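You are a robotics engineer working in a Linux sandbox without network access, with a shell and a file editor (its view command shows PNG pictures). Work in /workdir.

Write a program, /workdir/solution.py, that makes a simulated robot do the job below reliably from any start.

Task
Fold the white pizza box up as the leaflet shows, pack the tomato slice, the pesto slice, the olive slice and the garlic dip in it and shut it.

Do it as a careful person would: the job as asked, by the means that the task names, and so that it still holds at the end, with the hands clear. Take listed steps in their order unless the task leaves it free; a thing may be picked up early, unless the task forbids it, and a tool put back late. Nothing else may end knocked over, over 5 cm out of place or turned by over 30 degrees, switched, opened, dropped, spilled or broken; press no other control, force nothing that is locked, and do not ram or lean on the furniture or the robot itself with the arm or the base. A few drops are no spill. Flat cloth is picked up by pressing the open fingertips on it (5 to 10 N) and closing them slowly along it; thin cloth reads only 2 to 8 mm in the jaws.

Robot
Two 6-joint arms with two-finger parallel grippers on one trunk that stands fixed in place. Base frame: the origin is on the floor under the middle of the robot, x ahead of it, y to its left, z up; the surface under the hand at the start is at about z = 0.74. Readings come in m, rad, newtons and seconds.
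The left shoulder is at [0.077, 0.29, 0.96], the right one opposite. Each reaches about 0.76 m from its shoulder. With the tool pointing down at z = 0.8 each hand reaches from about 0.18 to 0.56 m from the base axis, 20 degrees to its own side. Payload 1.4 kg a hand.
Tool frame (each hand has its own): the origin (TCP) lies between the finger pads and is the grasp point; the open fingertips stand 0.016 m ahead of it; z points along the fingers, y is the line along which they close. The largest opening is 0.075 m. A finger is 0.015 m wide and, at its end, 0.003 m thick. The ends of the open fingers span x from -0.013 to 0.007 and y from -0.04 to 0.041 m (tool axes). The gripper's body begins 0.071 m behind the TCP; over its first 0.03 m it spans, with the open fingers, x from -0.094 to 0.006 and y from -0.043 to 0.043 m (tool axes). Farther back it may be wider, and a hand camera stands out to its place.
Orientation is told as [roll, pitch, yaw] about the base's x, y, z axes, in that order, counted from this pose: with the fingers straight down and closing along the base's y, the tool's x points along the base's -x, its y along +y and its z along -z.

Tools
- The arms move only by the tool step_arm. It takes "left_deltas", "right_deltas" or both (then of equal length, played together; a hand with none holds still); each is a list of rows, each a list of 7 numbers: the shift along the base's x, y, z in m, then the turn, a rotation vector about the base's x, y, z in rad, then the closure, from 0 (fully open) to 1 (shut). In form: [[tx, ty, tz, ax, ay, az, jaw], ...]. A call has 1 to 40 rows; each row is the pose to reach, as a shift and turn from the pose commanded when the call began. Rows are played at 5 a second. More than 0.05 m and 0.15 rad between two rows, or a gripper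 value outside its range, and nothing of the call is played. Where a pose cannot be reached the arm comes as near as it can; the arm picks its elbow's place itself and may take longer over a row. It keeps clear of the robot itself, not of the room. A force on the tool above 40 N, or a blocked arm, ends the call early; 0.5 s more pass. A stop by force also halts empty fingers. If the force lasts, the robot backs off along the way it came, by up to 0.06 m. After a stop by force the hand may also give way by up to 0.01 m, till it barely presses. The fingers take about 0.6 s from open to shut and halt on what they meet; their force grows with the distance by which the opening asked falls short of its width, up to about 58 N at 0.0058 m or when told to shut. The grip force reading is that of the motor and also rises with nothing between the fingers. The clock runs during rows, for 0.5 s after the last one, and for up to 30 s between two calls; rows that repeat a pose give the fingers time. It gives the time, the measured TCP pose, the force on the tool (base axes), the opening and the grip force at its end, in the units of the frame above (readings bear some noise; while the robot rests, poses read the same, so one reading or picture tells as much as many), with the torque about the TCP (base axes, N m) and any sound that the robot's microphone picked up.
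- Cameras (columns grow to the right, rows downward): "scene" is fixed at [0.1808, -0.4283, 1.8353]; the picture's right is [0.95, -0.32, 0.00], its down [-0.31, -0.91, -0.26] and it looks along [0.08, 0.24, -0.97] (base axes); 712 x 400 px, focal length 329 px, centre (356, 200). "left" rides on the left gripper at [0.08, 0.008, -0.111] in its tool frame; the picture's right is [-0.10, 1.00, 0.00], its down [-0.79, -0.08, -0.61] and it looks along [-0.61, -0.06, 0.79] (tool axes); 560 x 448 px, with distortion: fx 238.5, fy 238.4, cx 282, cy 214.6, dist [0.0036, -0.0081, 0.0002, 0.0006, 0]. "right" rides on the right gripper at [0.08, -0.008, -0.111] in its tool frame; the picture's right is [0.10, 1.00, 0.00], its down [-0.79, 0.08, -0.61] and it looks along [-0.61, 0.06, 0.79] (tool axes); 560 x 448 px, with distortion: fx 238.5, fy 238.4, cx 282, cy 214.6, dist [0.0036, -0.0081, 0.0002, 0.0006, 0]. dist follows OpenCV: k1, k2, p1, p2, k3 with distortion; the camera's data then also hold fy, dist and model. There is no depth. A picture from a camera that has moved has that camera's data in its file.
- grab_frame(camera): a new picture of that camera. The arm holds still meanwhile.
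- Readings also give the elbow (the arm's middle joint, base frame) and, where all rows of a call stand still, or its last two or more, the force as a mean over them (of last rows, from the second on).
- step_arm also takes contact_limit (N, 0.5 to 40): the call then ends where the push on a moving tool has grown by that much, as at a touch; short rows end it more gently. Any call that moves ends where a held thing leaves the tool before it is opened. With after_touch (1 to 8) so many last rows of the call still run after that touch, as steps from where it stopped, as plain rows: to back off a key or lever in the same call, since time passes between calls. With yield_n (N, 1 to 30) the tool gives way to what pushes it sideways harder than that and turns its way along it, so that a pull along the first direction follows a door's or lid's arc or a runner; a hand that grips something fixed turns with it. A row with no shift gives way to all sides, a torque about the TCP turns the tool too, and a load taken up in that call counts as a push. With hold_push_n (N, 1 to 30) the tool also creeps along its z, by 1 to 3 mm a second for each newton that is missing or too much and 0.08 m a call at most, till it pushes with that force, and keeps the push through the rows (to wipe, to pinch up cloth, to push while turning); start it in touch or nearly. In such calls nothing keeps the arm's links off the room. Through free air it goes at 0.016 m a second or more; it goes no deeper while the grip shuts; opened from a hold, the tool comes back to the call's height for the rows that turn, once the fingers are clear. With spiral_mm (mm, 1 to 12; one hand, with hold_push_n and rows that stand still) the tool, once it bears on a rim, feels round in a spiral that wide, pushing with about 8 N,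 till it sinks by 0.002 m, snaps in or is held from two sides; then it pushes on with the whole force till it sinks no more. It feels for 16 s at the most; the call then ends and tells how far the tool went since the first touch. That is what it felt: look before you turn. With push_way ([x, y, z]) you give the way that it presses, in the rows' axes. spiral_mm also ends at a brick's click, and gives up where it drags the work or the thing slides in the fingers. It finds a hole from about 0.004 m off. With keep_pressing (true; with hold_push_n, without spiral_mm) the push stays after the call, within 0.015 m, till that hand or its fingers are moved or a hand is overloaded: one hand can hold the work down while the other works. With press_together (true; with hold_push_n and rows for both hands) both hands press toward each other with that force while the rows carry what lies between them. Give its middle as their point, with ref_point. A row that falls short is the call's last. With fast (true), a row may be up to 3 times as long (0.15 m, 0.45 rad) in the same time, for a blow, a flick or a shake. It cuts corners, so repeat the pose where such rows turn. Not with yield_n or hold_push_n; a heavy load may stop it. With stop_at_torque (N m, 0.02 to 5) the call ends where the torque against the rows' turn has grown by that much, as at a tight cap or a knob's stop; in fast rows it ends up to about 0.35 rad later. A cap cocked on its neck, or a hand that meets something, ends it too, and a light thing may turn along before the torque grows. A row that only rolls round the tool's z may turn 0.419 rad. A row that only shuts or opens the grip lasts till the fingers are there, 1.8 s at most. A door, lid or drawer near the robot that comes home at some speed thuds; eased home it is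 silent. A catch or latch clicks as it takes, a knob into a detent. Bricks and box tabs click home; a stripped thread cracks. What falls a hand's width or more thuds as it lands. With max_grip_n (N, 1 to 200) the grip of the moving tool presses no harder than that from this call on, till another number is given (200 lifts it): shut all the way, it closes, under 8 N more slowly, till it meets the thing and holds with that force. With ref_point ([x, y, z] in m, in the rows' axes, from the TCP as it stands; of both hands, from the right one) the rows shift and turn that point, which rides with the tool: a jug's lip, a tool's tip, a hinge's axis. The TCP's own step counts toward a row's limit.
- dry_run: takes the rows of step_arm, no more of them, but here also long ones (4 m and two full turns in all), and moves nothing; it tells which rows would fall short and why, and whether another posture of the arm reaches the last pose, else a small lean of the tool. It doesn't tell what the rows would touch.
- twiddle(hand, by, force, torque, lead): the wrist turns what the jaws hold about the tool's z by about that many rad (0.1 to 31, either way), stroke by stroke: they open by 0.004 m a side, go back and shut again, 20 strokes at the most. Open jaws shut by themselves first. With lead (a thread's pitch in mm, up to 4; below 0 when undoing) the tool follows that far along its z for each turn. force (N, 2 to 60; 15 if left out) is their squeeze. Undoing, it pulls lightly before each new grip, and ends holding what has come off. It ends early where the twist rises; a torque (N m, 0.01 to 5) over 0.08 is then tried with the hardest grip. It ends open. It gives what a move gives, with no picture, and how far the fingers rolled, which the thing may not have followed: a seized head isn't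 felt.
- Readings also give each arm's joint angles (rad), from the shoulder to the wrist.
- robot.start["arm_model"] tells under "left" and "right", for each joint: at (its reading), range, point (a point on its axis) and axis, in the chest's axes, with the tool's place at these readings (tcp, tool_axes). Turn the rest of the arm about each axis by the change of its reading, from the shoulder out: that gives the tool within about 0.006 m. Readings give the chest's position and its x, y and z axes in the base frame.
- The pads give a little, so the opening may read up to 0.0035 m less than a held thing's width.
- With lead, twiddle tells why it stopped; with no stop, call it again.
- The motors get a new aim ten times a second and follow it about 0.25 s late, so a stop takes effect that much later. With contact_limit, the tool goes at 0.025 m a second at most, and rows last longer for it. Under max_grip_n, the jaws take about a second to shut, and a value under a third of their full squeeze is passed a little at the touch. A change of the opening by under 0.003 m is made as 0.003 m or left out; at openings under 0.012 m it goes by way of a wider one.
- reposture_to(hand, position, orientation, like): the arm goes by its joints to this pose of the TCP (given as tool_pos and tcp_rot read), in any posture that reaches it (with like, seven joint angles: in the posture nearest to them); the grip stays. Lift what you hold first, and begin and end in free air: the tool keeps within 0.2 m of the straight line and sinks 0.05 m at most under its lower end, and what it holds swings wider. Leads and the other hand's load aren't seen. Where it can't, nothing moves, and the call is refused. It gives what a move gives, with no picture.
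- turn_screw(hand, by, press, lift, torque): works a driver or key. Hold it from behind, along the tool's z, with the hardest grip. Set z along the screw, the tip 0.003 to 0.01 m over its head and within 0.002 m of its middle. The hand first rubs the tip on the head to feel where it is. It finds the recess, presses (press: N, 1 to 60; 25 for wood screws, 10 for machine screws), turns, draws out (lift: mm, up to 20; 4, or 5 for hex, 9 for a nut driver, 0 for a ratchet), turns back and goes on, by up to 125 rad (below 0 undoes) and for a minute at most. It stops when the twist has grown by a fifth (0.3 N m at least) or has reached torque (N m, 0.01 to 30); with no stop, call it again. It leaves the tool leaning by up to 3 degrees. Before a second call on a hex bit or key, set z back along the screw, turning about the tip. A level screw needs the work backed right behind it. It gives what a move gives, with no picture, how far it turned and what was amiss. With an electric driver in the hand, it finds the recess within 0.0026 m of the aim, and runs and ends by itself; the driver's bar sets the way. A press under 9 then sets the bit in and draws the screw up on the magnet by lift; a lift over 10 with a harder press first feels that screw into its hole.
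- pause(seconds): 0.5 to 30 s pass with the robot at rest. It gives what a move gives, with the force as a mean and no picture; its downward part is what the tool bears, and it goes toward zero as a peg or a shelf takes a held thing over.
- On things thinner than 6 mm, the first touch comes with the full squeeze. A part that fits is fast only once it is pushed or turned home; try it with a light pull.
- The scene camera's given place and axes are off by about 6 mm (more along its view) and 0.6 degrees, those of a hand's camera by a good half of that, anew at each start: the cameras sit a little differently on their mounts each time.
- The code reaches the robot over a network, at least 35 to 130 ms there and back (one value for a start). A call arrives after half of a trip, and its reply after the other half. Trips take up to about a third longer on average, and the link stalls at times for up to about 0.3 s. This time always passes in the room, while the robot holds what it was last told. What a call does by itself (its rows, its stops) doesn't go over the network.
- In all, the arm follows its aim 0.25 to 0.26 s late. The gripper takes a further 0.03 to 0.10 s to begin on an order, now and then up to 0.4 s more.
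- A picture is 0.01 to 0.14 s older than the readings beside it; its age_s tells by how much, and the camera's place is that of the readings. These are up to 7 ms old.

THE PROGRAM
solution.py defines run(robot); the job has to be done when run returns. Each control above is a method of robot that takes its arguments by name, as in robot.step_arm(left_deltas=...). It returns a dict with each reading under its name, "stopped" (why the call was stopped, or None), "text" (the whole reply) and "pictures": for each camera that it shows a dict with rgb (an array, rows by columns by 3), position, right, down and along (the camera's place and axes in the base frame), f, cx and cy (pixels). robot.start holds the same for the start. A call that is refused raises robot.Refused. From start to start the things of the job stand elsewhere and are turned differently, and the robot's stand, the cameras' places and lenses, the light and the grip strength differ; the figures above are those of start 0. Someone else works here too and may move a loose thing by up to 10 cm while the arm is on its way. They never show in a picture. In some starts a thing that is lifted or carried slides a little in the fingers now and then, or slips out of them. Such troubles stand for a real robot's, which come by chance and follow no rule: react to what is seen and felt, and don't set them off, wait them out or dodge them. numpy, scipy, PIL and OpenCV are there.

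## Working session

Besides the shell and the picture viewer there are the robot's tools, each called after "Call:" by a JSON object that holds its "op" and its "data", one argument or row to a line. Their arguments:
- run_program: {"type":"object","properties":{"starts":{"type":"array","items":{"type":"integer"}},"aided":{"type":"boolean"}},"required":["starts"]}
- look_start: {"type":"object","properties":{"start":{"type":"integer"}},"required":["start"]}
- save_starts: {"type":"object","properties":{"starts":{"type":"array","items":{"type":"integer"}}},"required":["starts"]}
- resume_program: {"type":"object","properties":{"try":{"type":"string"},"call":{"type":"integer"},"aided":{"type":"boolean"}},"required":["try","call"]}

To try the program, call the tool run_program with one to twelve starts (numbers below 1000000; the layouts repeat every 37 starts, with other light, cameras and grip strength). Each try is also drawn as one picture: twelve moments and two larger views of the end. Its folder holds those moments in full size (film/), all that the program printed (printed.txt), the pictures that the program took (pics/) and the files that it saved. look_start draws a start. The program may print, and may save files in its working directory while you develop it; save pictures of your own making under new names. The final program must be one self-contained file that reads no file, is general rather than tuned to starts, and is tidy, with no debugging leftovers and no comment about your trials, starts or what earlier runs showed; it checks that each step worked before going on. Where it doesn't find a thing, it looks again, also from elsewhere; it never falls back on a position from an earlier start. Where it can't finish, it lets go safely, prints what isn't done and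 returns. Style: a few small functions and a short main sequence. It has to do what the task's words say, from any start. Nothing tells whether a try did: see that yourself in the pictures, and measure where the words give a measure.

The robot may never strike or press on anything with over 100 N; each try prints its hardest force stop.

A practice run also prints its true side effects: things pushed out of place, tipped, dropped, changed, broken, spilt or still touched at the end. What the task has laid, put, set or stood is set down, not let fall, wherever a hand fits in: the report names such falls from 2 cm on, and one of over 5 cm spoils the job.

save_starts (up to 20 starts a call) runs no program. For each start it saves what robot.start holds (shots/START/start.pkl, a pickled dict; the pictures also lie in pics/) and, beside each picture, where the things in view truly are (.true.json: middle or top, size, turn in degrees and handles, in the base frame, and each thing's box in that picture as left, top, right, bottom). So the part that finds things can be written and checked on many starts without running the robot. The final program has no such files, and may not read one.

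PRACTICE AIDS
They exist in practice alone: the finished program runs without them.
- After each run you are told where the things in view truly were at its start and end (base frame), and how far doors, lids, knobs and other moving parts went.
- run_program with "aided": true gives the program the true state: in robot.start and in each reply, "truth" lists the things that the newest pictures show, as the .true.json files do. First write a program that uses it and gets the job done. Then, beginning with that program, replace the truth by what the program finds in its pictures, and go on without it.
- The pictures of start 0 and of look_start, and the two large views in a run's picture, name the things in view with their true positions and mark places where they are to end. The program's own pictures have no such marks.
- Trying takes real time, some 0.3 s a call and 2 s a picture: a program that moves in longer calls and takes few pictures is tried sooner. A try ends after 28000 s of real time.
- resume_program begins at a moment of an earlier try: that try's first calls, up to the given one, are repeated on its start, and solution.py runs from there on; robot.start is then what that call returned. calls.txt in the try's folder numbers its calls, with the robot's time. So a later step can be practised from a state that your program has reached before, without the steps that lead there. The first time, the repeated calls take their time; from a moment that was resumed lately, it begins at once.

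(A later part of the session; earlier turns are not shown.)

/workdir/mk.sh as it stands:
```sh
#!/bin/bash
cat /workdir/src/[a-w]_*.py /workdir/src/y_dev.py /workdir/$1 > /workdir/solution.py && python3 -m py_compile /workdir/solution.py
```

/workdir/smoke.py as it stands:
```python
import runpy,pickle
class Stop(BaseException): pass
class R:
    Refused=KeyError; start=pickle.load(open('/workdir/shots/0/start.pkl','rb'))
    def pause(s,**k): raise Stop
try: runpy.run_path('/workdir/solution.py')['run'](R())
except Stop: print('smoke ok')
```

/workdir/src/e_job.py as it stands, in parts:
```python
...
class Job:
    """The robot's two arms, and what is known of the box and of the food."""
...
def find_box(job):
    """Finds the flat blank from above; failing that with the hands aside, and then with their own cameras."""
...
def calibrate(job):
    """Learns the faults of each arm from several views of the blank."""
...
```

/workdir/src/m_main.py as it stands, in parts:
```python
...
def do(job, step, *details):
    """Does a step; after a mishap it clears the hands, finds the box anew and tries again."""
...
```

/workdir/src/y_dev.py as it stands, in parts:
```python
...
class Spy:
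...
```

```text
truly, parts that move: white pizza box right side turns from 90 (shut) to 0 (open) degrees: 0 at the start, 0 to 146.8 on the way, 89.5 at the end; white pizza box right front ear turns from 90 (shut) to 0 (open) degrees: -0 at the start, -24.7 to 145.4 on the way, 89.6 at the end; white pizza box right back ear turns from 90 (shut) to 0 (open) degrees: 0 at the start, -25.1 to 151.4 on the way, 89.9 at the end; white pizza box front wall turns from 90 (shut) to 0 (open) degrees: -0 at the start, -0.1 to 90.6 on the way, 89.5 at the end; white pizza box back wall turns from 90 (shut) to 0 (open) degrees: -0 at the start, -0.4 to 87.6 on the way, 87.6 at the end; white pizza box wall top turns from 90 (shut) to 0 (open) degrees: -0 at the start, -0.1 to 89.3 on the way, 87 at the end; white pizza box inner wall turns from 90 (shut) to 0 (open) degrees: -0 at the start, -0 to 124.7 on the way, 92.2 at the end; white pizza box right lid wing turns from 90 (shut) to 0 (open) degrees: 0 at the start, 0 to 153.1 on the way, 91.4 at the end

start 23: the program ran to its end; ended at 1579 s after 589 calls; force stops 1, the hardest at 40 N; side effects: none; picture: runs/090_start23/film.png
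truly, at the start (base frame, m): white pizza box middle [0.382, -0.203, 0.741], turned 180.0 degrees; tomato slice middle [0.337, 0.099, 0.749], turned 104.0 degrees; white pizza box inside top [0.382, -0.204, 0.743], turned 180.0 degrees; pesto slice middle [0.314, 0.377, 0.749], turned -89.0 degrees; olive slice middle [0.601, 0.072, 0.749], turned 65.0 degrees; garlic dip middle [0.661, 0.176, 0.751], turned -171.0 degrees; white pizza box right front ear middle [0.265, -0.079, 0.741], turned to -0.0 degrees (shut 90.0, open 0.0); white pizza box front wall middle [0.383, -0.079, 0.741], turned to -0.0 degrees (shut 90.0, open 0.0); white pizza box right side middle [0.264, -0.202, 0.741], turned to 0.0 degrees (shut 90.0, open 0.0); white pizza box wall top middle [0.384, -0.05, 0.741], turned to -0.0 degrees (shut 90.0, open 0.0); white pizza box inner wall middle [0.384, -0.02, 0.741], turned to -0.0 degrees (shut 90.0, open 0.0); white pizza box left front ear middle [0.501, -0.081, 0.741], turned to -0.0 degrees (shut 90.0, open 0.0); white pizza box right back ear middle [0.263, -0.324, 0.741], turned to 0.0 degrees (shut 90.0, open 0.0); white pizza box left side middle [0.501, -0.204, 0.741], turned to 0.0 degrees (shut 90.0, open 0.0); white pizza box back wall middle [0.381, -0.326, 0.741], turned to -0.0 degrees (shut 90.0, open 0.0); white pizza box left back ear middle [0.499, -0.326, 0.741], turned to 0.0 degrees (shut 90.0, open 0.0)
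truly, at the end (base frame, m): white pizza box middle [0.379, -0.098, 0.741], turned -179.0 degrees; tomato slice middle [0.434, -0.12, 0.752], turned 1.0 degrees; white pizza box inside top [0.379, -0.1, 0.743], turned -179.0 degrees; pesto slice middle [0.325, -0.124, 0.752], turned -179.0 degrees; olive slice middle [0.379, -0.074, 0.752], turned 1.0 degrees; garlic dip middle [0.381, -0.167, 0.754], turned 83.0 degrees; white pizza box right back ear middle [0.319, -0.193, 0.768], turned to 90.0 degrees (shut 90.0, open 0.0); white pizza box back wall middle [0.381, -0.195, 0.768], turned to 90.4 degrees (shut 90.0, open 0.0); white pizza box left back ear middle [0.443, -0.19, 0.768], turned to 90.8 degrees (shut 90.0, open 0.0); white pizza box right lid wing middle [0.291, -0.102, 0.77], turned to 88.0 degrees (shut 90.0, open 0.0); white pizza box lid middle [0.379, -0.103, 0.791], turned to 91.6 degrees (shut 90.0, open 0.0); white pizza box right side middle [0.287, -0.1, 0.768], turned to 89.5 degrees (shut 90.0, open 0.0); white pizza box wall top middle [0.377, -0.005, 0.795], turned to 85.8 degrees (shut 90.0, open 0.0); white pizza box right front ear middle [0.315, -0.006, 0.768], turned to 89.6 degrees (shut 90.0, open 0.0); white pizza box front wall middle [0.377, -0.002, 0.768], turned to 89.5 degrees (shut 90.0, open 0.0); white pizza box inner wall middle [0.377, -0.009, 0.769], turned to 93.4 degrees (shut 90.0, open 0.0)
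truly, parts that move: white pizza box right front ear turns from 90 (shut) to 0 (open) degrees: -0 at the start, -27.9 to 144.3 on the way, 89.6 at the end; white pizza box front wall turns from 90 (shut) to 0 (open) degrees: -0 at the start, -0.1 to 90.5 on the way, 89.5 at the end; white pizza box right side turns from 90 (shut) to 0 (open) degrees: 0 at the start, 0 to 146.9 on the way, 89.5 at the end; white pizza box wall top turns from 90 (shut) to 0 (open) degrees: -0 at the start, -0.1 to 87.8 on the way, 85.8 at the end; white pizza box inner wall turns from 90 (shut) to 0 (open) degrees: -0 at the start, -0 to 124.7 on the way, 93.4 at the end; white pizza box left front ear turns from 90 (shut) to 0 (open) degrees: -0 at the start, -10.2 to 150.5 on the way, 89.6 at the end; white pizza box right back ear turns from 90 (shut) to 0 (open) degrees: 0 at the start, -27.9 to 150.6 on the way, 90 at the end; white pizza box left side turns from 90 (shut) to 0 (open) degrees: 0 at the start, 0 to 141 on the way, 89.5 at the end

start 24: the program ran to its end; ended at 1460 s after 599 calls; force stops 1, the hardest at 40 N; side effects: none; picture: runs/090_start24/film.png
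truly, at the start (base frame, m): white pizza box middle [0.402, -0.371, 0.741], turned -173.0 degrees; tomato slice middle [0.381, 0.048, 0.749], turned -24.0 degrees; white pizza box inside top [0.402, -0.373, 0.743], turned -173.0 degrees; pesto slice middle [0.459, -0.091, 0.749], turned -99.0 degrees; olive slice middle [0.558, 0.059, 0.749], turned -124.0 degrees; garlic dip middle [0.38, 0.215, 0.751], turned 19.0 degrees; white pizza box right front ear middle [0.27, -0.264, 0.741], turned to -0.0 degrees (shut 90.0, open 0.0); white pizza box inner wall middle [0.379, -0.19, 0.741], turned to -0.0 degrees (shut 90.0, open 0.0); white pizza box wall top middle [0.383, -0.219, 0.741], turned to -0.0 degrees (shut 90.0, open 0.0); white pizza box front wall middle [0.387, -0.249, 0.741], turned to -0.0 degrees (shut 90.0, open 0.0); white pizza box right side middle [0.285, -0.386, 0.741], turned to 0.0 degrees (shut 90.0, open 0.0); white pizza box left front ear middle [0.504, -0.235, 0.741], turned to -0.0 degrees (shut 90.0, open 0.0); white pizza box left side middle [0.519, -0.356, 0.741], turned to 0.0 degrees (shut 90.0, open 0.0); white pizza box right back ear middle [0.3, -0.507, 0.741], turned to 0.0 degrees (shut 90.0, open 0.0); white pizza box back wall middle [0.418, -0.493, 0.741], turned to -0.0 degrees (shut 90.0, open 0.0)
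truly, at the end (base frame, m): white pizza box middle [0.408, -0.082, 0.741], turned -179.0 degrees; tomato slice middle [0.461, -0.106, 0.752], turned 0.0 degrees; white pizza box inside top [0.408, -0.083, 0.743], turned -179.0 degrees; pesto slice middle [0.353, -0.109, 0.752], turned -179.0 degrees; olive slice middle [0.406, -0.056, 0.752], turned -177.0 degrees; garlic dip middle [0.407, -0.151, 0.754], turned -27.0 degrees; white pizza box right back ear middle [0.347, -0.176, 0.768], turned to 89.8 degrees (shut 90.0, open 0.0); white pizza box back wall middle [0.41, -0.179, 0.768], turned to 88.6 degrees (shut 90.0, open 0.0); white pizza box left back ear middle [0.472, -0.172, 0.768], turned to 92.7 degrees (shut 90.0, open 0.0); white pizza box right lid wing middle [0.32, -0.086, 0.773], turned to 88.7 degrees (shut 90.0, open 0.0); white pizza box lid middle [0.408, -0.088, 0.794], turned to 91.7 degrees (shut 90.0, open 0.0); white pizza box right side middle [0.316, -0.083, 0.768], turned to 89.5 degrees (shut 90.0, open 0.0); white pizza box wall top middle [0.406, 0.012, 0.795], turned to 79.0 degrees (shut 90.0, open 0.0); white pizza box right front ear middle [0.344, 0.011, 0.768], turned to 89.6 degrees (shut 90.0, open 0.0); white pizza box front wall middle [0.406, 0.015, 0.768], turned to 89.6 degrees (shut 90.0, open 0.0); white pizza box inner wall middle [0.406, 0.008, 0.77], turned to 100.1 degrees (shut 90.0, open 0.0)
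truly, parts that move: white pizza box right front ear turns from 90 (shut) to 0 (open) degrees: -0 at the start, -27.9 to 147.6 on the way, 89.6 at the end; white pizza box inner wall turns from 90 (shut) to 0 (open) degrees: -0 at the start, -0.1 to 121.5 on the way, 100.1 at the end; white pizza box wall top turns from 90 (shut) to 0 (open) degrees: -0 at the start, -0.1 to 81.3 on the way, 79 at the end; white pizza box front wall turns from 90 (shut) to 0 (open) degrees: -0 at the start, -0.1 to 90.5 on the way, 89.6 at the end; white pizza box right side turns from 90 (shut) to 0 (open) degrees: 0 at the start, 0 to 148.3 on the way, 89.5 at the end; white pizza box left front ear turns from 90 (shut) to 0 (open) degrees: -0 at the start, -9.5 to 147.6 on the way, 89.6 at the end; white pizza box left side turns from 90 (shut) to 0 (open) degrees: 0 at the start, 0 to 140.7 on the way, 89.6 at the end; white pizza box right back ear turns from 90 (shut) to 0 (open) degrees: 0 at the start, -28.3 to 151 on the way, 89.8 at the end

start 25: the program ran to its end; ended at 1877 s after 758 calls; force stops 1, the hardest at 40 N; side effects: order slice2 broken; picture: runs/090_start25/film.png
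truly, at the start (base frame, m): white pizza box middle [0.355, -0.214, 0.741], turned -179.0 degrees; tomato slice middle [0.233, 0.076, 0.749], turned -18.0 degrees; white pizza box inside top [0.355, -0.216, 0.743], turned -179.0 degrees; pesto slice middle [0.42, 0.182, 0.749], turned -128.0 degrees; olive slice middle [0.503, 0.031, 0.749], turned -111.0 degrees; garlic dip middle [0.606, 0.141, 0.751], turned 11.0 degrees; white pizza box inner wall middle [0.352, -0.032, 0.741], turned to -0.0 degrees (shut 90.0, open 0.0); white pizza box wall top middle [0.353, -0.061, 0.741], turned to -0.0 degrees (shut 90.0, open 0.0); white pizza box right side middle [0.237, -0.216, 0.741], turned to 0.0 degrees (shut 90.0, open 0.0); white pizza box front wall middle [0.353, -0.091, 0.741], turned to -0.0 degrees (shut 90.0, open 0.0); white pizza box right front ear middle [0.235, -0.093, 0.741], turned to -0.0 degrees (shut 90.0, open 0.0); white pizza box right back ear middle [0.238, -0.338, 0.741], turned to 0.0 degrees (shut 90.0, open 0.0); white pizza box left front ear middle [0.471, -0.09, 0.741], turned to -0.0 degrees (shut 90.0, open 0.0); white pizza box back wall middle [0.356, -0.338, 0.741], turned to -0.0 degrees (shut 90.0, open 0.0); white pizza box left side middle [0.473, -0.213, 0.741], turned to 0.0 degrees (shut 90.0, open 0.0); white pizza box left back ear middle [0.474, -0.335, 0.741], turned to 0.0 degrees (shut 90.0, open 0.0)
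truly, at the end (base frame, m): white pizza box middle [0.377, -0.091, 0.741], turned -178.0 degrees; tomato slice middle [0.432, -0.12, 0.752], turned 3.0 degrees; white pizza box inside top [0.377, -0.093, 0.743], turned -178.0 degrees; pesto slice middle [0.326, -0.12, 0.752], turned -176.0 degrees; olive slice middle [0.379, -0.069, 0.752], turned -177.0 degrees; garlic dip middle [0.383, -0.161, 0.754], turned -26.0 degrees; white pizza box right back ear middle [0.318, -0.186, 0.768], turned to 92.9 degrees (shut 90.0, open 0.0); white pizza box back wall middle [0.381, -0.188, 0.768], turned to 90.5 degrees (shut 90.0, open 0.0); white pizza box left back ear middle [0.443, -0.18, 0.768], turned to 92.9 degrees (shut 90.0, open 0.0); white pizza box right lid wing middle [0.291, -0.097, 0.77], turned to 92.7 degrees (shut 90.0, open 0.0); white pizza box right side middle [0.285, -0.095, 0.768], turned to 89.6 degrees (shut 90.0, open 0.0); white pizza box lid middle [0.377, -0.096, 0.791], turned to 91.5 degrees (shut 90.0, open 0.0); white pizza box wall top middle [0.373, 0.002, 0.795], turned to 77.5 degrees (shut 90.0, open 0.0); white pizza box right front ear middle [0.31, -0.001, 0.768], turned to 89.6 degrees (shut 90.0, open 0.0); white pizza box front wall middle [0.373, 0.005, 0.768], turned to 89.6 degrees (shut 90.0, open 0.0); white pizza box inner wall middle [0.373, -0.002, 0.77], turned to 101.6 degrees (shut 90.0, open 0.0)
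truly, parts that move: white pizza box inner wall turns from 90 (shut) to 0 (open) degrees: -0 at the start, -0.1 to 121.7 on the way, 101.6 at the end; white pizza box wall top turns from 90 (shut) to 0 (open) degrees: -0 at the start, -0.1 to 79.9 on the way, 77.5 at the end; white pizza box right side turns from 90 (shut) to 0 (open) degrees: 0 at the start, 0 to 142.4 on the way, 89.6 at the end; white pizza box front wall turns from 90 (shut) to 0 (open) degrees: -0 at the start, -0.1 to 90.5 on the way, 89.6 at the end; white pizza box right front ear turns from 90 (shut) to 0 (open) degrees: -0 at the start, -13.1 to 143.9 on the way, 89.6 at the end; white pizza box right back ear turns from 90 (shut) to 0 (open) degrees: 0 at the start, -13.4 to 154.5 on the way, 92.9 at the end; white pizza box left front ear turns from 90 (shut) to 0 (open) degrees: -0 at the start, -22.3 to 148.1 on the way, 89.6 at the end; white pizza box back wall turns from 90 (shut) to 0 (open) degrees: -0 at the start, -0.3 to 90.5 on the way, 90.5 at the end

start 26: the program ran to its end; ended at 1409 s after 577 calls; force stops 2, the hardest at 47 N; side effects: none; picture: runs/090_start26/film.png
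truly, at the start (base frame, m): white pizza box middle [0.398, -0.201, 0.741], turned 168.0 degrees; tomato slice middle [0.299, 0.091, 0.749], turned -52.0 degrees; white pizza box inside top [0.397, -0.202, 0.743], turned 168.0 degrees; pesto slice middle [0.417, 0.106, 0.749], turned -179.0 degrees; olive slice middle [0.505, 0.114, 0.749], turned 170.0 degrees; garlic dip middle [0.239, -0.024, 0.751], turned -22.0 degrees; white pizza box right side middle [0.282, -0.176, 0.741], turned to 0.0 degrees (shut 90.0, open 0.0); white pizza box front wall middle [0.423, -0.08, 0.741], turned to -0.0 degrees (shut 90.0, open 0.0); white pizza box right front ear middle [0.307, -0.057, 0.741], turned to -0.0 degrees (shut 90.0, open 0.0); white pizza box wall top middle [0.429, -0.051, 0.741], turned to -0.0 degrees (shut 90.0, open 0.0); white pizza box inner wall middle [0.435, -0.022, 0.741], turned to -0.0 degrees (shut 90.0, open 0.0); white pizza box back wall middle [0.372, -0.321, 0.741], turned to -0.0 degrees (shut 90.0, open 0.0); white pizza box left side middle [0.513, -0.225, 0.741], turned to 0.0 degrees (shut 90.0, open 0.0); white pizza box right back ear middle [0.257, -0.296, 0.741], turned to 0.0 degrees (shut 90.0, open 0.0); white pizza box left front ear middle [0.538, -0.105, 0.741], turned to -0.0 degrees (shut 90.0, open 0.0); white pizza box left back ear middle [0.488, -0.345, 0.741], turned to 0.0 degrees (shut 90.0, open 0.0)
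truly, at the end (base frame, m): white pizza box middle [0.378, -0.093, 0.741], turned -180.0 degrees; tomato slice middle [0.432, -0.118, 0.752], turned 1.0 degrees; white pizza box inside top [0.378, -0.095, 0.743], turned -180.0 degrees; pesto slice middle [0.325, -0.121, 0.752], turned -180.0 degrees; olive slice middle [0.377, -0.07, 0.752], turned -179.0 degrees; garlic dip middle [0.382, -0.163, 0.754], turned -40.0 degrees; white pizza box right back ear middle [0.316, -0.187, 0.768], turned to 90.3 degrees (shut 90.0, open 0.0); white pizza box back wall middle [0.379, -0.191, 0.768], turned to 87.6 degrees (shut 90.0, open 0.0); white pizza box left back ear middle [0.441, -0.186, 0.768], turned to 90.2 degrees (shut 90.0, open 0.0); white pizza box right lid wing middle [0.291, -0.097, 0.775], turned to 90.1 degrees (shut 90.0, open 0.0); white pizza box lid middle [0.378, -0.1, 0.796], turned to 91.4 degrees (shut 90.0, open 0.0); white pizza box right side middle [0.286, -0.094, 0.768], turned to 89.5 degrees (shut 90.0, open 0.0); white pizza box wall top middle [0.377, 0.0, 0.795], turned to 87.4 degrees (shut 90.0, open 0.0); white pizza box right front ear middle [0.315, 0.0, 0.768], turned to 89.6 degrees (shut 90.0, open 0.0); white pizza box front wall middle [0.377, 0.004, 0.768], turned to 89.5 degrees (shut 90.0, open 0.0); white pizza box inner wall middle [0.377, -0.003, 0.769], turned to 91.9 degrees (shut 90.0, open 0.0)
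truly, parts that move: white pizza box right side turns from 90 (shut) to 0 (open) degrees: 0 at the start, 0 to 138.2 on the way, 89.5 at the end; white pizza box front wall turns from 90 (shut) to 0 (open) degrees: -0 at the start, -0.1 to 90.6 on the way, 89.5 at the end; white pizza box right front ear turns from 90 (shut) to 0 (open) degrees: -0 at the start, -5.3 to 145.3 on the way, 89.6 at the end; white pizza box wall top turns from 90 (shut) to 0 (open) degrees: -0 at the start, -0.1 to 89.5 on the way, 87.4 at the end; white pizza box inner wall turns from 90 (shut) to 0 (open) degrees: -0 at the start, -0 to 124.2 on the way, 91.9 at the end; white pizza box back wall turns from 90 (shut) to 0 (open) degrees: -0 at the start, -0.3 to 87.6 on the way, 87.6 at the end; white pizza box left side turns from 90 (shut) to 0 (open) degrees: 0 at the start, 0 to 140.6 on the way, 89.5 at the end; white pizza box right back ear turns from 90 (shut) to 0 (open) degrees: 0 at the start, -5.4 to 156.8 on the way, 90.3 at the end

start 27: the program ran to its end; ended at 1611 s after 642 calls; force stops 0; side effects: none; picture: runs/090_start27/film.png
truly, at the start (base frame, m): white pizza box middle [0.439, -0.287, 0.741], turned 159.0 degrees; tomato slice middle [0.342, -0.072, 0.749], turned -55.0 degrees; white pizza box inside top [0.439, -0.288, 0.743], turned 159.0 degrees; pesto slice middle [0.329, 0.084, 0.749], turned -31.0 degrees; olive slice middle [0.456, 0.087, 0.749], turned -93.0 degrees; garlic dip middle [0.485, 0.177, 0.751], turned -97.0 degrees; white pizza box right side middle [0.329, -0.245, 0.741], turned to 0.0 degrees (shut 90.0, open 0.0); white pizza box right front ear middle [0.372, -0.13, 0.741], turned to -0.0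 degrees (shut 90.0, open 0.0); white pizza box right back ear middle [0.286, -0.36, 0.741], turned to 0.0 degrees (shut 90.0, open 0.0); white pizza box front wall middle [0.483, -0.171, 0.741], turned to -0.0 degrees (shut 90.0, open 0.0); white pizza box wall top middle [0.493, -0.143, 0.741], turned to -0.0 degrees (shut 90.0, open 0.0); white pizza box back wall middle [0.396, -0.402, 0.741], turned to -0.0 degrees (shut 90.0, open 0.0); white pizza box inner wall middle [0.504, -0.116, 0.741], turned to -0.0 degrees (shut 90.0, open 0.0); white pizza box left side middle [0.55, -0.328, 0.741], turned to 0.0 degrees (shut 90.0, open 0.0); white pizza box left front ear middle [0.593, -0.213, 0.741], turned to -0.0 degrees (shut 90.0, open 0.0); white pizza box right lid wing middle [0.252, -0.478, 0.741], turned to 0.0 degrees (shut 90.0, open 0.0)
truly, at the end (base frame, m): white pizza box middle [0.379, -0.093, 0.741], turned -179.0 degrees; tomato slice middle [0.435, -0.122, 0.752], turned 1.0 degrees; white pizza box inside top [0.379, -0.095, 0.743], turned -179.0 degrees; pesto slice middle [0.323, -0.12, 0.752], turned 2.0 degrees; olive slice middle [0.378, -0.074, 0.752], turned -179.0 degrees; garlic dip middle [0.381, -0.162, 0.754], turned -143.0 degrees; white pizza box right back ear middle [0.318, -0.188, 0.768], turned to 90.0 degrees (shut 90.0, open 0.0); white pizza box back wall middle [0.381, -0.19, 0.768], turned to 90.4 degrees (shut 90.0, open 0.0); white pizza box left back ear middle [0.443, -0.185, 0.768], turned to 90.5 degrees (shut 90.0, open 0.0); white pizza box right lid wing middle [0.291, -0.097, 0.77], turned to 88.1 degrees (shut 90.0, open 0.0); white pizza box lid middle [0.379, -0.098, 0.791], turned to 91.6 degrees (shut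 90.0, open 0.0); white pizza box right side middle [0.287, -0.095, 0.768], turned to 89.5 degrees (shut 90.0, open 0.0); white pizza box wall top middle [0.377, 0.0, 0.795], turned to 88.1 degrees (shut 90.0, open 0.0); white pizza box right front ear middle [0.315, -0.001, 0.768], turned to 89.6 degrees (shut 90.0, open 0.0); white pizza box front wall middle [0.377, 0.003, 0.768], turned to 89.5 degrees (shut 90.0, open 0.0); white pizza box inner wall middle [0.377, -0.004, 0.769], turned to 91.1 degrees (shut 90.0, open 0.0)
truly, parts that move: white pizza box right side turns from 90 (shut) to 0 (open) degrees: 0 at the start, 0 to 147.4 on the way, 89.5 at the end; white pizza box right front ear turns from 90 (shut) to 0 (open) degrees: -0 at the start, -26.2 to 144.5 on the way, 89.6 at the end; white pizza box right back ear turns from 90 (shut) to 0 (open) degrees: 0 at the start, -26.6 to 151.4 on the way, 90 at the end; white pizza box front wall turns from 90 (shut) to 0 (open) degrees: -0 at the start, -0.2 to 90.5 on the way, 89.5 at the end; white pizza box wall top turns from 90 (shut) to 0 (open) degrees: -0 at the start, -0.1 to 96.1 on the way, 88.1 at the end; white pizza box back wall turns from 90 (shut) to 0 (open) degrees: -0 at the start, -0.2 to 90.4 on the way, 90.4 at the end; white pizza box inner wall turns from 90 (shut) to 0 (open) degrees: -0 at the start, -0 to 110.9 on the way, 91.1 at the end; white pizza box left side turns from 90 (shut) to 0 (open) degrees: 0 at the start, 0 to 143.1 on the way, 89.5 at the end

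start 28: the program ran to its end; ended at 1688 s after 673 calls; force stops 2, the hardest at 40 N; side effects: none; picture: runs/090_start28/film.png
truly, at the start (base frame, m): white pizza box middle [0.434, -0.269, 0.741], turned 157.0 degrees; tomato slice middle [0.441, 0.042, 0.749], turned -50.0 degrees; white pizza box inside top [0.433, -0.27, 0.743], turned 157.0 degrees; pesto slice middle [0.479, 0.26, 0.749], turned 123.0 degrees; olive slice middle [0.655, 0.103, 0.749], turned 164.0 degrees; garlic dip middle [0.588, -0.004, 0.751], turned -11.0 degrees; white pizza box right side middle [0.325, -0.222, 0.741], turned to 0.0 degrees (shut 90.0, open 0.0); white pizza box right front ear middle [0.373, -0.11, 0.741], turned to -0.0 degrees (shut 90.0, open 0.0); white pizza box front wall middle [0.482, -0.155, 0.741], turned to -0.0 degrees (shut 90.0, open 0.0); white pizza box wall top middle [0.494, -0.128, 0.741], turned to -0.0 degrees (shut 90.0, open 0.0); white pizza box inner wall middle [0.505, -0.101, 0.741], turned to -0.0 degrees (shut 90.0, open 0.0); white pizza box right back ear middle [0.277, -0.335, 0.741], turned to 0.0 degrees (shut 90.0, open 0.0); white pizza box back wall middle [0.385, -0.382, 0.741], turned to -0.0 degrees (shut 90.0, open 0.0); white pizza box left side middle [0.542, -0.315, 0.741], turned to 0.0 degrees (shut 90.0, open 0.0); white pizza box left front ear middle [0.59, -0.202, 0.741], turned to -0.0 degrees (shut 90.0, open 0.0); white pizza box left back ear middle [0.494, -0.428, 0.741], turned to 0.0 degrees (shut 90.0, open 0.0)
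truly, at the end (base frame, m): white pizza box middle [0.403, -0.089, 0.741], turned -177.0 degrees; tomato slice middle [0.459, -0.11, 0.752], turned 3.0 degrees; white pizza box inside top [0.403, -0.091, 0.743], turned -177.0 degrees; pesto slice middle [0.35, -0.118, 0.752], turned 4.0 degrees; olive slice middle [0.403, -0.068, 0.752], turned -177.0 degrees; garlic dip middle [0.407, -0.156, 0.754], turned -85.0 degrees; white pizza box right back ear middle [0.347, -0.186, 0.768], turned to 89.6 degrees (shut 90.0, open 0.0); white pizza box back wall middle [0.409, -0.187, 0.768], turned to 87.5 degrees (shut 90.0, open 0.0); white pizza box left back ear middle [0.471, -0.179, 0.768], turned to 89.5 degrees (shut 90.0, open 0.0); white pizza box right lid wing middle [0.316, -0.098, 0.776], turned to 88.6 degrees (shut 90.0, open 0.0); white pizza box lid middle [0.404, -0.096, 0.796], turned to 91.2 degrees (shut 90.0, open 0.0); white pizza box right side middle [0.312, -0.095, 0.768], turned to 89.5 degrees (shut 90.0, open 0.0); white pizza box wall top middle [0.398, 0.004, 0.795], turned to 78.9 degrees (shut 90.0, open 0.0); white pizza box right front ear middle [0.335, 0.0, 0.768], turned to 89.6 degrees (shut 90.0, open 0.0); white pizza box front wall middle [0.398, 0.008, 0.768], turned to 89.6 degrees (shut 90.0, open 0.0); white pizza box inner wall middle [0.398, 0.0, 0.77], turned to 100.2 degrees (shut 90.0, open 0.0)
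truly, parts that move: white pizza box right side turns from 90 (shut) to 0 (open) degrees: 0 at the start, 0 to 144.3 on the way, 89.5 at the end; white pizza box right front ear turns from 90 (shut) to 0 (open) degrees: -0 at the start, -18 to 145.2 on the way, 89.6 at the end; white pizza box front wall turns from 90 (shut) to 0 (open) degrees: -0 at the start, -0.1 to 90.5 on the way, 89.6 at the end; white pizza box wall top turns from 90 (shut) to 0 (open) degrees: -0 at the start, -0.1 to 80.5 on the way, 78.9 at the end; white pizza box inner wall turns from 90 (shut) to 0 (open) degrees: -0 at the start, -0 to 110.5 on the way, 100.2 at the end; white pizza box right back ear turns from 90 (shut) to 0 (open) degrees: 0 at the start, -18.3 to 151.4 on the way, 89.6 at the end; white pizza box back wall turns from 90 (shut) to 0 (open) degrees: -0 at the start, -0.4 to 87.5 on the way, 87.5 at the end; white pizza box left side turns from 90 (shut) to 0 (open) degrees: 0 at the start, 0 to 146.6 on the way, 89.5 at the end

start 29: the program ran to its end; ended at 1503 s after 597 calls; force stops 1, the hardest at 40 N; side effects: none; picture: runs/090_start29/film.png
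truly, at the start (base frame, m): white pizza box middle [0.41, -0.05, 0.741], turned 166.0 degrees; tomato slice middle [0.369, 0.199, 0.749], turned 122.0 degrees; white pizza box inside top [0.41, -0.052, 0.743], turned 166.0 degrees; pesto slice middle [0.347, 0.324, 0.749], turned -84.0 degrees; olive slice middle [0.616, 0.256, 0.749], turned -177.0 degrees; garlic dip middle [0.523, 0.236, 0.751], turned 13.0 degrees; white pizza box right side middle [0.296, -0.022, 0.741], turned to 0.0 degrees (shut 90.0, open 0.0); white pizza box right back ear middle [0.266, -0.141, 0.741], turned to 0.0 degrees (shut 90.0, open 0.0); white pizza box right front ear middle [0.326, 0.097, 0.741], turned to -0.0 degrees (shut 90.0, open 0.0); white pizza box back wall middle [0.381, -0.17, 0.741], turned to -0.0 degrees (shut 90.0, open 0.0); white pizza box inner wall middle [0.455, 0.127, 0.741], turned to -0.0 degrees (shut 90.0, open 0.0); white pizza box front wall middle [0.44, 0.069, 0.741], turned to -0.0 degrees (shut 90.0, open 0.0); white pizza box wall top middle [0.447, 0.098, 0.741], turned to -0.0 degrees (shut 90.0, open 0.0); white pizza box right lid wing middle [0.247, -0.262, 0.741], turned to 0.0 degrees (shut 90.0, open 0.0); white pizza box left side middle [0.525, -0.079, 0.741], turned to 0.0 degrees (shut 90.0, open 0.0); white pizza box lid middle [0.352, -0.284, 0.741], turned to 0.0 degrees (shut 90.0, open 0.0)
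truly, at the end (base frame, m): white pizza box middle [0.4, -0.09, 0.741], turned -176.0 degrees; tomato slice middle [0.458, -0.117, 0.752], turned 3.0 degrees; white pizza box inside top [0.4, -0.092, 0.743], turned -176.0 degrees; pesto slice middle [0.343, -0.122, 0.752], turned -178.0 degrees; olive slice middle [0.398, -0.072, 0.752], turned -176.0 degrees; garlic dip middle [0.404, -0.159, 0.754], turned -32.0 degrees; white pizza box right back ear middle [0.344, -0.187, 0.768], turned to 89.9 degrees (shut 90.0, open 0.0); white pizza box back wall middle [0.406, -0.187, 0.768], turned to 87.6 degrees (shut 90.0, open 0.0); white pizza box left back ear middle [0.468, -0.179, 0.768], turned to 89.8 degrees (shut 90.0, open 0.0); white pizza box right lid wing middle [0.314, -0.099, 0.775], turned to 90.1 degrees (shut 90.0, open 0.0); white pizza box lid middle [0.401, -0.097, 0.796], turned to 91.6 degrees (shut 90.0, open 0.0); white pizza box right side middle [0.309, -0.095, 0.768], turned to 89.5 degrees (shut 90.0, open 0.0); white pizza box wall top middle [0.395, 0.004, 0.795], turned to 86.8 degrees (shut 90.0, open 0.0); white pizza box right front ear middle [0.332, 0.0, 0.768], turned to 89.6 degrees (shut 90.0, open 0.0); white pizza box front wall middle [0.394, 0.007, 0.768], turned to 89.5 degrees (shut 90.0, open 0.0); white pizza box inner wall middle [0.395, 0.0, 0.769], turned to 92.4 degrees (shut 90.0, open 0.0)
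truly, parts that move: white pizza box right side turns from 90 (shut) to 0 (open) degrees: 0 at the start, 0 to 140.1 on the way, 89.5 at the end; white pizza box right back ear turns from 90 (shut) to 0 (open) degrees: 0 at the start, -8.6 to 153.7 on the way, 89.9 at the end; white pizza box right front ear turns from 90 (shut) to 0 (open) degrees: -0 at the start, -8.3 to 146.9 on the way, 89.6 at the end; white pizza box back wall turns from 90 (shut) to 0 (open) degrees: -0 at the start, -0.3 to 87.6 on the way, 87.6 at the end; white pizza box inner wall turns from 90 (shut) to 0 (open) degrees: -0 at the start, -0 to 123.1 on the way, 92.4 at the end; white pizza box front wall turns from 90 (shut) to 0 (open) degrees: -0 at the start, -0.1 to 90.6 on the way, 89.5 at the end; white pizza box wall top turns from 90 (shut) to 0 (open) degrees: -0 at the start, -0.1 to 89.1 on the way, 86.8 at the end; white pizza box right lid wing turns from 90 (shut) to 0 (open) degrees: 0 at the start, 0 to 151.5 on the way, 90.1 at the end

start 30: the program ran to its end; ended at 1632 s after 654 calls; force stops 0; side effects: none; picture: runs/090_start30/film.png
truly, at the start (base frame, m): white pizza box middle [0.472, -0.167, 0.741], turned -163.0 degrees; tomato slice middle [0.406, 0.156, 0.749], turned 175.0 degrees; white pizza box inside top [0.473, -0.169, 0.743], turned -163.0 degrees; pesto slice middle [0.475, 0.356, 0.749], turned -67.0 degrees; olive slice middle [0.628, 0.112, 0.749], turned 53.0 degrees; garlic dip middle [0.611, 0.217, 0.751], turned -56.0 degrees; white pizza box right front ear middle [0.323, -0.086, 0.741], turned to -0.0 degrees (shut 90.0, open 0.0); white pizza box right side middle [0.359, -0.203, 0.741], turned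 to 0.0 degrees (shut 90.0, open 0.0); white pizza box front wall middle [0.435, -0.05, 0.741], turned to -0.0 degrees (shut 90.0, open 0.0); white pizza box wall top middle [0.426, -0.021, 0.741], turned to -0.0 degrees (shut 90.0, open 0.0); white pizza box inner wall middle [0.418, 0.007, 0.741], turned to -0.0 degrees (shut 90.0, open 0.0); white pizza box right back ear middle [0.396, -0.32, 0.741], turned to 0.0 degrees (shut 90.0, open 0.0); white pizza box back wall middle [0.509, -0.285, 0.741], turned to -0.0 degrees (shut 90.0, open 0.0); white pizza box left front ear middle [0.548, -0.015, 0.741], turned to -0.0 degrees (shut 90.0, open 0.0); white pizza box left side middle [0.585, -0.132, 0.741], turned to 0.0 degrees (shut 90.0, open 0.0); white pizza box right lid wing middle [0.442, -0.433, 0.741], turned to 0.0 degrees (shut 90.0, open 0.0)
truly, at the end (base frame, m): white pizza box middle [0.396, -0.096, 0.741], turned -178.0 degrees; tomato slice middle [0.452, -0.121, 0.752], turned -178.0 degrees; white pizza box inside top [0.396, -0.098, 0.743], turned -178.0 degrees; pesto slice middle [0.341, -0.125, 0.752], turned -178.0 degrees; olive slice middle [0.394, -0.077, 0.752], turned 2.0 degrees; garlic dip middle [0.4, -0.166, 0.754], turned -83.0 degrees; white pizza box right back ear middle [0.337, -0.191, 0.768], turned to 90.7 degrees (shut 90.0, open 0.0); white pizza box back wall middle [0.399, -0.193, 0.768], turned to 89.5 degrees (shut 90.0, open 0.0); white pizza box left back ear middle [0.462, -0.187, 0.768], turned to 91.6 degrees (shut 90.0, open 0.0); white pizza box right lid wing middle [0.309, -0.101, 0.772], turned to 90.2 degrees (shut 90.0, open 0.0); white pizza box right side middle [0.304, -0.099, 0.768], turned to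 89.5 degrees (shut 90.0, open 0.0); white pizza box lid middle [0.396, -0.102, 0.793], turned to 91.7 degrees (shut 90.0, open 0.0); white pizza box wall top middle [0.393, -0.003, 0.795], turned to 81.9 degrees (shut 90.0, open 0.0); white pizza box right front ear middle [0.331, -0.005, 0.768], turned to 89.6 degrees (shut 90.0, open 0.0); white pizza box front wall middle [0.393, 0.001, 0.768], turned to 89.5 degrees (shut 90.0, open 0.0); white pizza box inner wall middle [0.393, -0.007, 0.769], turned to 97.2 degrees (shut 90.0, open 0.0)
truly, parts that move: white pizza box right front ear turns from 90 (shut) to 0 (open) degrees: -0 at the start, -6.5 to 146.5 on the way, 89.6 at the end; white pizza box right side turns from 90 (shut) to 0 (open) degrees: 0 at the start, 0 to 138.9 on the way, 89.5 at the end; white pizza box front wall turns from 90 (shut) to 0 (open) degrees: -0 at the start, -0.1 to 90.6 on the way, 89.5 at the end; white pizza box wall top turns from 90 (shut) to 0 (open) degrees: -0 at the start, -0.1 to 83.4 on the way, 81.9 at the end; white pizza box inner wall turns from 90 (shut) to 0 (open) degrees: -0 at the start, -0.1 to 125.8 on the way, 97.2 at the end; white pizza box right back ear turns from 90 (shut) to 0 (open) degrees: 0 at the start, -6.6 to 152.4 on the way, 90.7 at the end; white pizza box back wall turns from 90 (shut) to 0 (open) degrees: -0 at the start, -0.3 to 89.5 on the way, 89.5 at the end; white pizza box left front ear turns from 90 (shut) to 0 (open) degrees: -0 at the start, -13.2 to 145.6 on the way, 89.6 at the end

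start 31: the program ran to its end; ended at 1519 s after 577 calls; force stops 0; side effects: none; picture: runs/090_start31/film.png
truly, at the start (base frame, m): white pizza box middle [0.47, -0.147, 0.741], turned 168.0 degrees; tomato slice middle [0.311, 0.07, 0.749], turned -27.0 degrees; white pizza box inside top [0.47, -0.148, 0.743], turned 168.0 degrees; pesto slice middle [0.372, 0.281, 0.749], turned -148.0 degrees; olive slice middle [0.611, 0.153, 0.749], turned 75.0 degrees; garlic dip middle [0.45, 0.165, 0.751], turned 60.0 degrees; white pizza box right side middle [0.355, -0.122, 0.741], turned to 0.0 degrees (shut 90.0, open 0.0); white pizza box right front ear middle [0.381, -0.002, 0.741], turned to -0.0 degrees (shut 90.0, open 0.0); white pizza box right back ear middle [0.329, -0.242, 0.741], turned to 0.0 degrees (shut 90.0, open 0.0); white pizza box front wall middle [0.496, -0.026, 0.741], turned to -0.0 degrees (shut 90.0, open 0.0); white pizza box wall top middle [0.502, 0.003, 0.741], turned to -0.0 degrees (shut 90.0, open 0.0); white pizza box inner wall middle [0.509, 0.032, 0.741], turned to -0.0 degrees (shut 90.0, open 0.0); white pizza box back wall middle [0.445, -0.267, 0.741], turned to -0.0 degrees (shut 90.0, open 0.0); white pizza box left side middle [0.586, -0.171, 0.741], turned to 0.0 degrees (shut 90.0, open 0.0); white pizza box right lid wing middle [0.314, -0.363, 0.741], turned to 0.0 degrees (shut 90.0, open 0.0); white pizza box left front ear middle [0.611, -0.051, 0.741], turned to -0.0 degrees (shut 90.0, open 0.0)
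truly, at the end (base frame, m): white pizza box middle [0.381, -0.098, 0.741], turned 180.0 degrees; tomato slice middle [0.437, -0.127, 0.752], turned 0.0 degrees; white pizza box inside top [0.381, -0.1, 0.743], turned 180.0 degrees; pesto slice middle [0.328, -0.123, 0.752], turned -180.0 degrees; olive slice middle [0.382, -0.077, 0.752], turned 0.0 degrees; garlic dip middle [0.381, -0.168, 0.754], turned 12.0 degrees; white pizza box right back ear middle [0.319, -0.191, 0.768], turned to 89.9 degrees (shut 90.0, open 0.0); white pizza box back wall middle [0.381, -0.196, 0.768], turned to 87.7 degrees (shut 90.0, open 0.0); white pizza box left back ear middle [0.443, -0.192, 0.768], turned to 90.4 degrees (shut 90.0, open 0.0); white pizza box right lid wing middle [0.295, -0.101, 0.774], turned to 90.8 degrees (shut 90.0, open 0.0); white pizza box lid middle [0.381, -0.105, 0.795], turned to 91.8 degrees (shut 90.0, open 0.0); white pizza box right side middle [0.29, -0.098, 0.768], turned to 89.5 degrees (shut 90.0, open 0.0); white pizza box wall top middle [0.382, -0.005, 0.795], turned to 87.1 degrees (shut 90.0, open 0.0); white pizza box right front ear middle [0.319, -0.005, 0.768], turned to 89.6 degrees (shut 90.0, open 0.0); white pizza box front wall middle [0.382, -0.001, 0.768], turned to 89.5 degrees (shut 90.0, open 0.0); white pizza box inner wall middle [0.382, -0.009, 0.769], turned to 92.1 degrees (shut 90.0, open 0.0)
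truly, parts that move: white pizza box right side turns from 90 (shut) to 0 (open) degrees: 0 at the start, 0 to 147.6 on the way, 89.5 at the end; white pizza box right front ear turns from 90 (shut) to 0 (open) degrees: -0 at the start, -26.9 to 146.6 on the way, 89.6 at the end; white pizza box right back ear turns from 90 (shut) to 0 (open) degrees: 0 at the start, -27.2 to 153.5 on the way, 89.9 at the end; white pizza box front wall turns from 90 (shut) to 0 (open) degrees: -0 at the start, -0.1 to 90.6 on the way, 89.5 at the end; white pizza box wall top turns from 90 (shut) to 0 (open) degrees: -0 at the start, -0.1 to 89.1 on the way, 87.1 at the end; white pizza box inner wall turns from 90 (shut) to 0 (open) degrees: -0 at the start, -0 to 122.9 on the way, 92.1 at the end; white pizza box back wall turns from 90 (shut) to 0 (open) degrees: -0 at the start, -0.2 to 87.7 on the way, 87.7 at the end; white pizza box left side turns from 90 (shut) to 0 (open) degrees: 0 at the start, 0 to 139.8 on the way, 89.5 at the end
```

View /workdir/runs/090_start25/film.png

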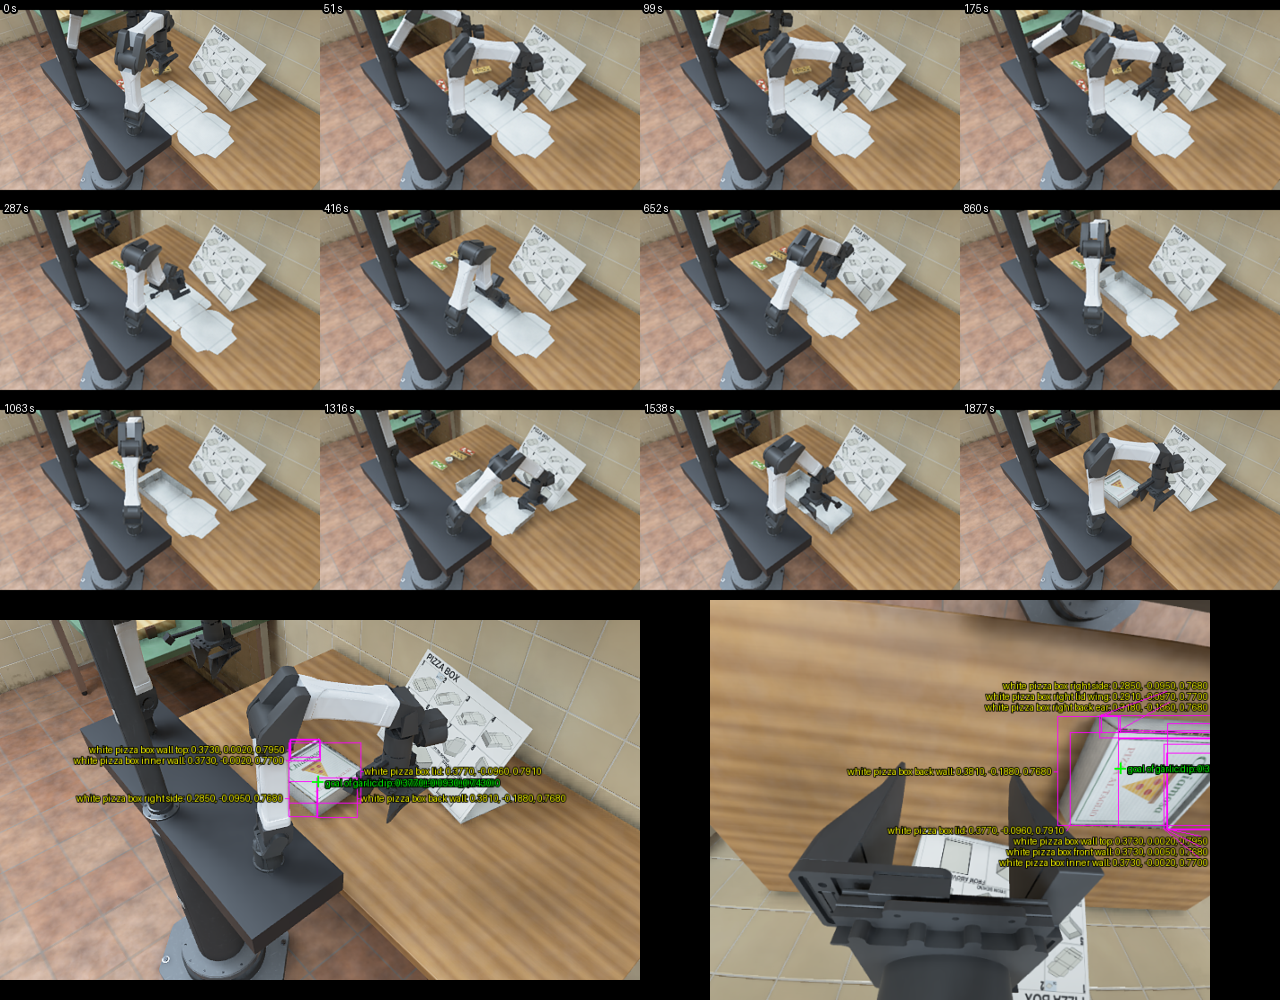

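```bash
cd /workdir && ls runs/090_start25/ runs/090_start25/film; cat runs/090_start25/printed.txt | head; wc -l runs/090_start25/calls.txt; sed -n 1,5p runs/090_start25/calls.txt | cut -c1-250; ls runs/090_start25/pics | wc -l; grep -l "order" runs/*/*.txt 2>/dev/null | head
```

```text
runs/090_start25/:
calls.txt
film
film.png
pics
printed.txt
solution.py

runs/090_start25/film:
00_0s.png
01_51s.png
02_99s.png
03_175s.png
04_287s.png
05_416s.png
06_652s.png
07_860s.png
08_1063s.png
09_1316s.png
10_1538s.png
11_1877s.png
758 runs/090_start25/calls.txt
1 1.1 s pause
2 1.1 s grab_frame
3 1.2 s grab_frame
4 1.3 s grab_frame
5 5.4 s step_arm
342
runs/054_start8/printed.txt
```

```bash
cd /workdir && cat > x20.py <<'E'
def run(robot):
    job = Job(Spy(robot)); find_box(job); calibrate(job); do(job, clear_table); print('=' * 2600)
E
./mk.sh x20.py && python3 smoke.py; sed -n 95,135p src/h_food.py
```

```text
smoke ok

def plan_carry(job, name, grips, goals):
    """The first spot, grip and goal with which the left hand can carry a piece of food, or None."""
    return next(((spot, grip, np.array(goal, float)) for spot, grip in grasps(job, name, grips) for goal in goals
                 if job.arms["left"].margin(carry_path(job, spot, goal, grip) + [hand_on(goal, grip)]) > 0.04), None)


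def carry(arm, aims, speed):
    """Moves the hand with its fingers as they are; False if it is stopped or holds nothing."""
    aims = [aim._replace(gap=arm.ordered_gap) for aim in aims]
    return arm.squeeze > 0.7 and arm.move(aims, speed=speed, wait=0.2) and arm.squeeze > 0.7


def fetch(job, name, spot, grip, goal):
    """Takes a piece of food and brings it over goal. Gives a picture of the fresh grip; None if the piece has moved or is lost."""
    arm = job.arms["left"]
    for height, within in ((60, 15), (HEIGHT[name] + 5, 7)):
        if not still_there(job, name, hand_on(spot, grip, height), within):
            return None
        x, y, yaw = job.foods[name]
        spot = x, y, spot[2] + (name != DIP) * ((yaw - spot[2]) % 180 - 90)
    arm.move([hand_on(spot, grip, height, WIDE) for height in (HEIGHT[name] + 3, 0)], speed=60, wait=0.2)
    arm.move([hand_on(spot, grip, 0, 0)], wait=2.4, grip=7 if name == DIP else 4.6)
    note(None, f'{tuple(grip)} gap {arm.gap:.1f}/{arm.squeeze:.1f}')
    arm.keep_gap(ease=name != DIP and arm.gap < 40.2 and arm.squeeze > 5.5)
    gripped = job.grab("left")
    if 30 < arm.gap < 55 and carry(arm, carry_path(job, spot, goal, grip), 150):
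        return gripped
    back_off(job)
    survey(job, [name])
    return None


def droops(job, gripped):
    """Whether the slice between the left fingers looks different than in the picture of the fresh grip."""
    u, v = np.int32(project(gripped, *job.sight.mount["left"], TIP * Z))
    then, now = (cv2.GaussianBlur(np.log(np.float32(picture["rgb"]) + 4), (0, 0), 2.5) for picture in (gripped, job.grab("left")))
    match = cv2.matchTemplate(now[v - 20:v + 40, u - 28:u + 28], then[v - 10:v + 30, u - 18:u + 18], cv2.TM_CCOEFF_NORMED)
    note(None, f'alike {match.max():.2f}', end=' ')
    return match.max() < 0.7
```

Call:
{"op": "run_program", "data": {
  "starts": [25],
  "aided": true
}}

```text
start 25: the program ran to its end; ended at 208 s after 92 calls; force stops 0; side effects: none; picture: runs/091_start25/film.png
truly, at the start (base frame, m): white pizza box middle [0.355, -0.214, 0.741], turned -179.0 degrees; tomato slice middle [0.233, 0.076, 0.749], turned -18.0 degrees; white pizza box inside top [0.355, -0.216, 0.743], turned -179.0 degrees; pesto slice middle [0.42, 0.182, 0.749], turned -128.0 degrees; olive slice middle [0.503, 0.031, 0.749], turned -111.0 degrees; garlic dip middle [0.606, 0.141, 0.751], turned 11.0 degrees; white pizza box inner wall middle [0.352, -0.032, 0.741], turned to -0.0 degrees (shut 90.0, open 0.0); white pizza box wall top middle [0.353, -0.061, 0.741], turned to -0.0 degrees (shut 90.0, open 0.0); white pizza box right side middle [0.237, -0.216, 0.741], turned to 0.0 degrees (shut 90.0, open 0.0); white pizza box front wall middle [0.353, -0.091, 0.741], turned to -0.0 degrees (shut 90.0, open 0.0); white pizza box right front ear middle [0.235, -0.093, 0.741], turned to -0.0 degrees (shut 90.0,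 open 0.0); white pizza box right back ear middle [0.238, -0.338, 0.741], turned to 0.0 degrees (shut 90.0, open 0.0); white pizza box left front ear middle [0.471, -0.09, 0.741], turned to -0.0 degrees (shut 90.0, open 0.0); white pizza box back wall middle [0.356, -0.338, 0.741], turned to -0.0 degrees (shut 90.0, open 0.0); white pizza box left side middle [0.473, -0.213, 0.741], turned to 0.0 degrees (shut 90.0, open 0.0); white pizza box left back ear middle [0.474, -0.335, 0.741], turned to 0.0 degrees (shut 90.0, open 0.0)
truly, at the end (base frame, m): white pizza box middle [0.355, -0.214, 0.741], turned -179.0 degrees; tomato slice middle [0.562, 0.248, 0.749], turned 12.0 degrees; white pizza box inside top [0.355, -0.216, 0.743], turned -179.0 degrees; pesto slice middle [0.327, 0.249, 0.749], turned -169.0 degrees; olive slice middle [0.482, 0.247, 0.749], turned -168.0 degrees; white pizza box right lid wing middle [0.25, -0.46, 0.741], turned to 0.0 degrees (shut 90.0, open 0.0); white pizza box right back ear middle [0.238, -0.338, 0.741], turned to 0.0 degrees (shut 90.0, open 0.0); white pizza box lid middle [0.358, -0.456, 0.741], turned to 0.0 degrees (shut 90.0, open 0.0); white pizza box back wall middle [0.356, -0.338, 0.741], turned to -0.0 degrees (shut 90.0, open 0.0); white pizza box lid flap middle [0.359, -0.569, 0.741], turned to 0.0 degrees (shut 90.0, open 0.0); white pizza box right side middle [0.237, -0.216, 0.741], turned to 0.0 degrees (shut 90.0, open 0.0); white pizza box left lid wing middle [0.466, -0.458, 0.741], turned to 0.0 degrees (shut 90.0, open 0.0); white pizza box left back ear middle [0.474, -0.335, 0.741], turned to 0.0 degrees (shut 90.0, open 0.0); white pizza box left side middle [0.473, -0.213, 0.741], turned to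 0.0 degrees (shut 90.0, open 0.0); white pizza box right front ear middle [0.235, -0.093, 0.741], turned to -0.0 degrees (shut 90.0, open 0.0); white pizza box front wall middle [0.353, -0.091, 0.741], turned to -0.0 degrees (shut 90.0, open 0.0)
truly, parts that move: white pizza box inner wall turns from 90 (shut) to 0 (open) degrees: -0 at the start, -0 to -0 on the way, -0 at the end; white pizza box wall top turns from 90 (shut) to 0 (open) degrees: -0 at the start, -0 to -0 on the way, -0 at the end; white pizza box right side turns from 90 (shut) to 0 (open) degrees: 0 at the start, 0 to 0 on the way, 0 at the end; white pizza box front wall turns from 90 (shut) to 0 (open) degrees: -0 at the start, -0 to -0 on the way, -0 at the end; white pizza box right front ear turns from 90 (shut) to 0 (open) degrees: -0 at the start, -0 to -0 on the way, -0 at the end; white pizza box right back ear turns from 90 (shut) to 0 (open) degrees: 0 at the start, 0 to 0 on the way, 0 at the end; white pizza box left front ear turns from 90 (shut) to 0 (open) degrees: -0 at the start, -0 to -0 on the way, -0 at the end; white pizza box back wall turns from 90 (shut) to 0 (open) degrees: -0 at the start, -0 to -0 on the way, -0 at the end
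================================================================================================================================================================================================================================================================================================================================================================================================================================================================================================================================================================================================================================================================================================================================================================================================================================================================================================================================================================================================================================================================================================================================================================================================================================================================================================================================================================================================================================================================================================================================================================================================================================================================================================================================================================================================================================================================================================================================================================================================================================================================================================================================================================================================================================================================================================================================================================================================================================================================================================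===================================================================================================
```

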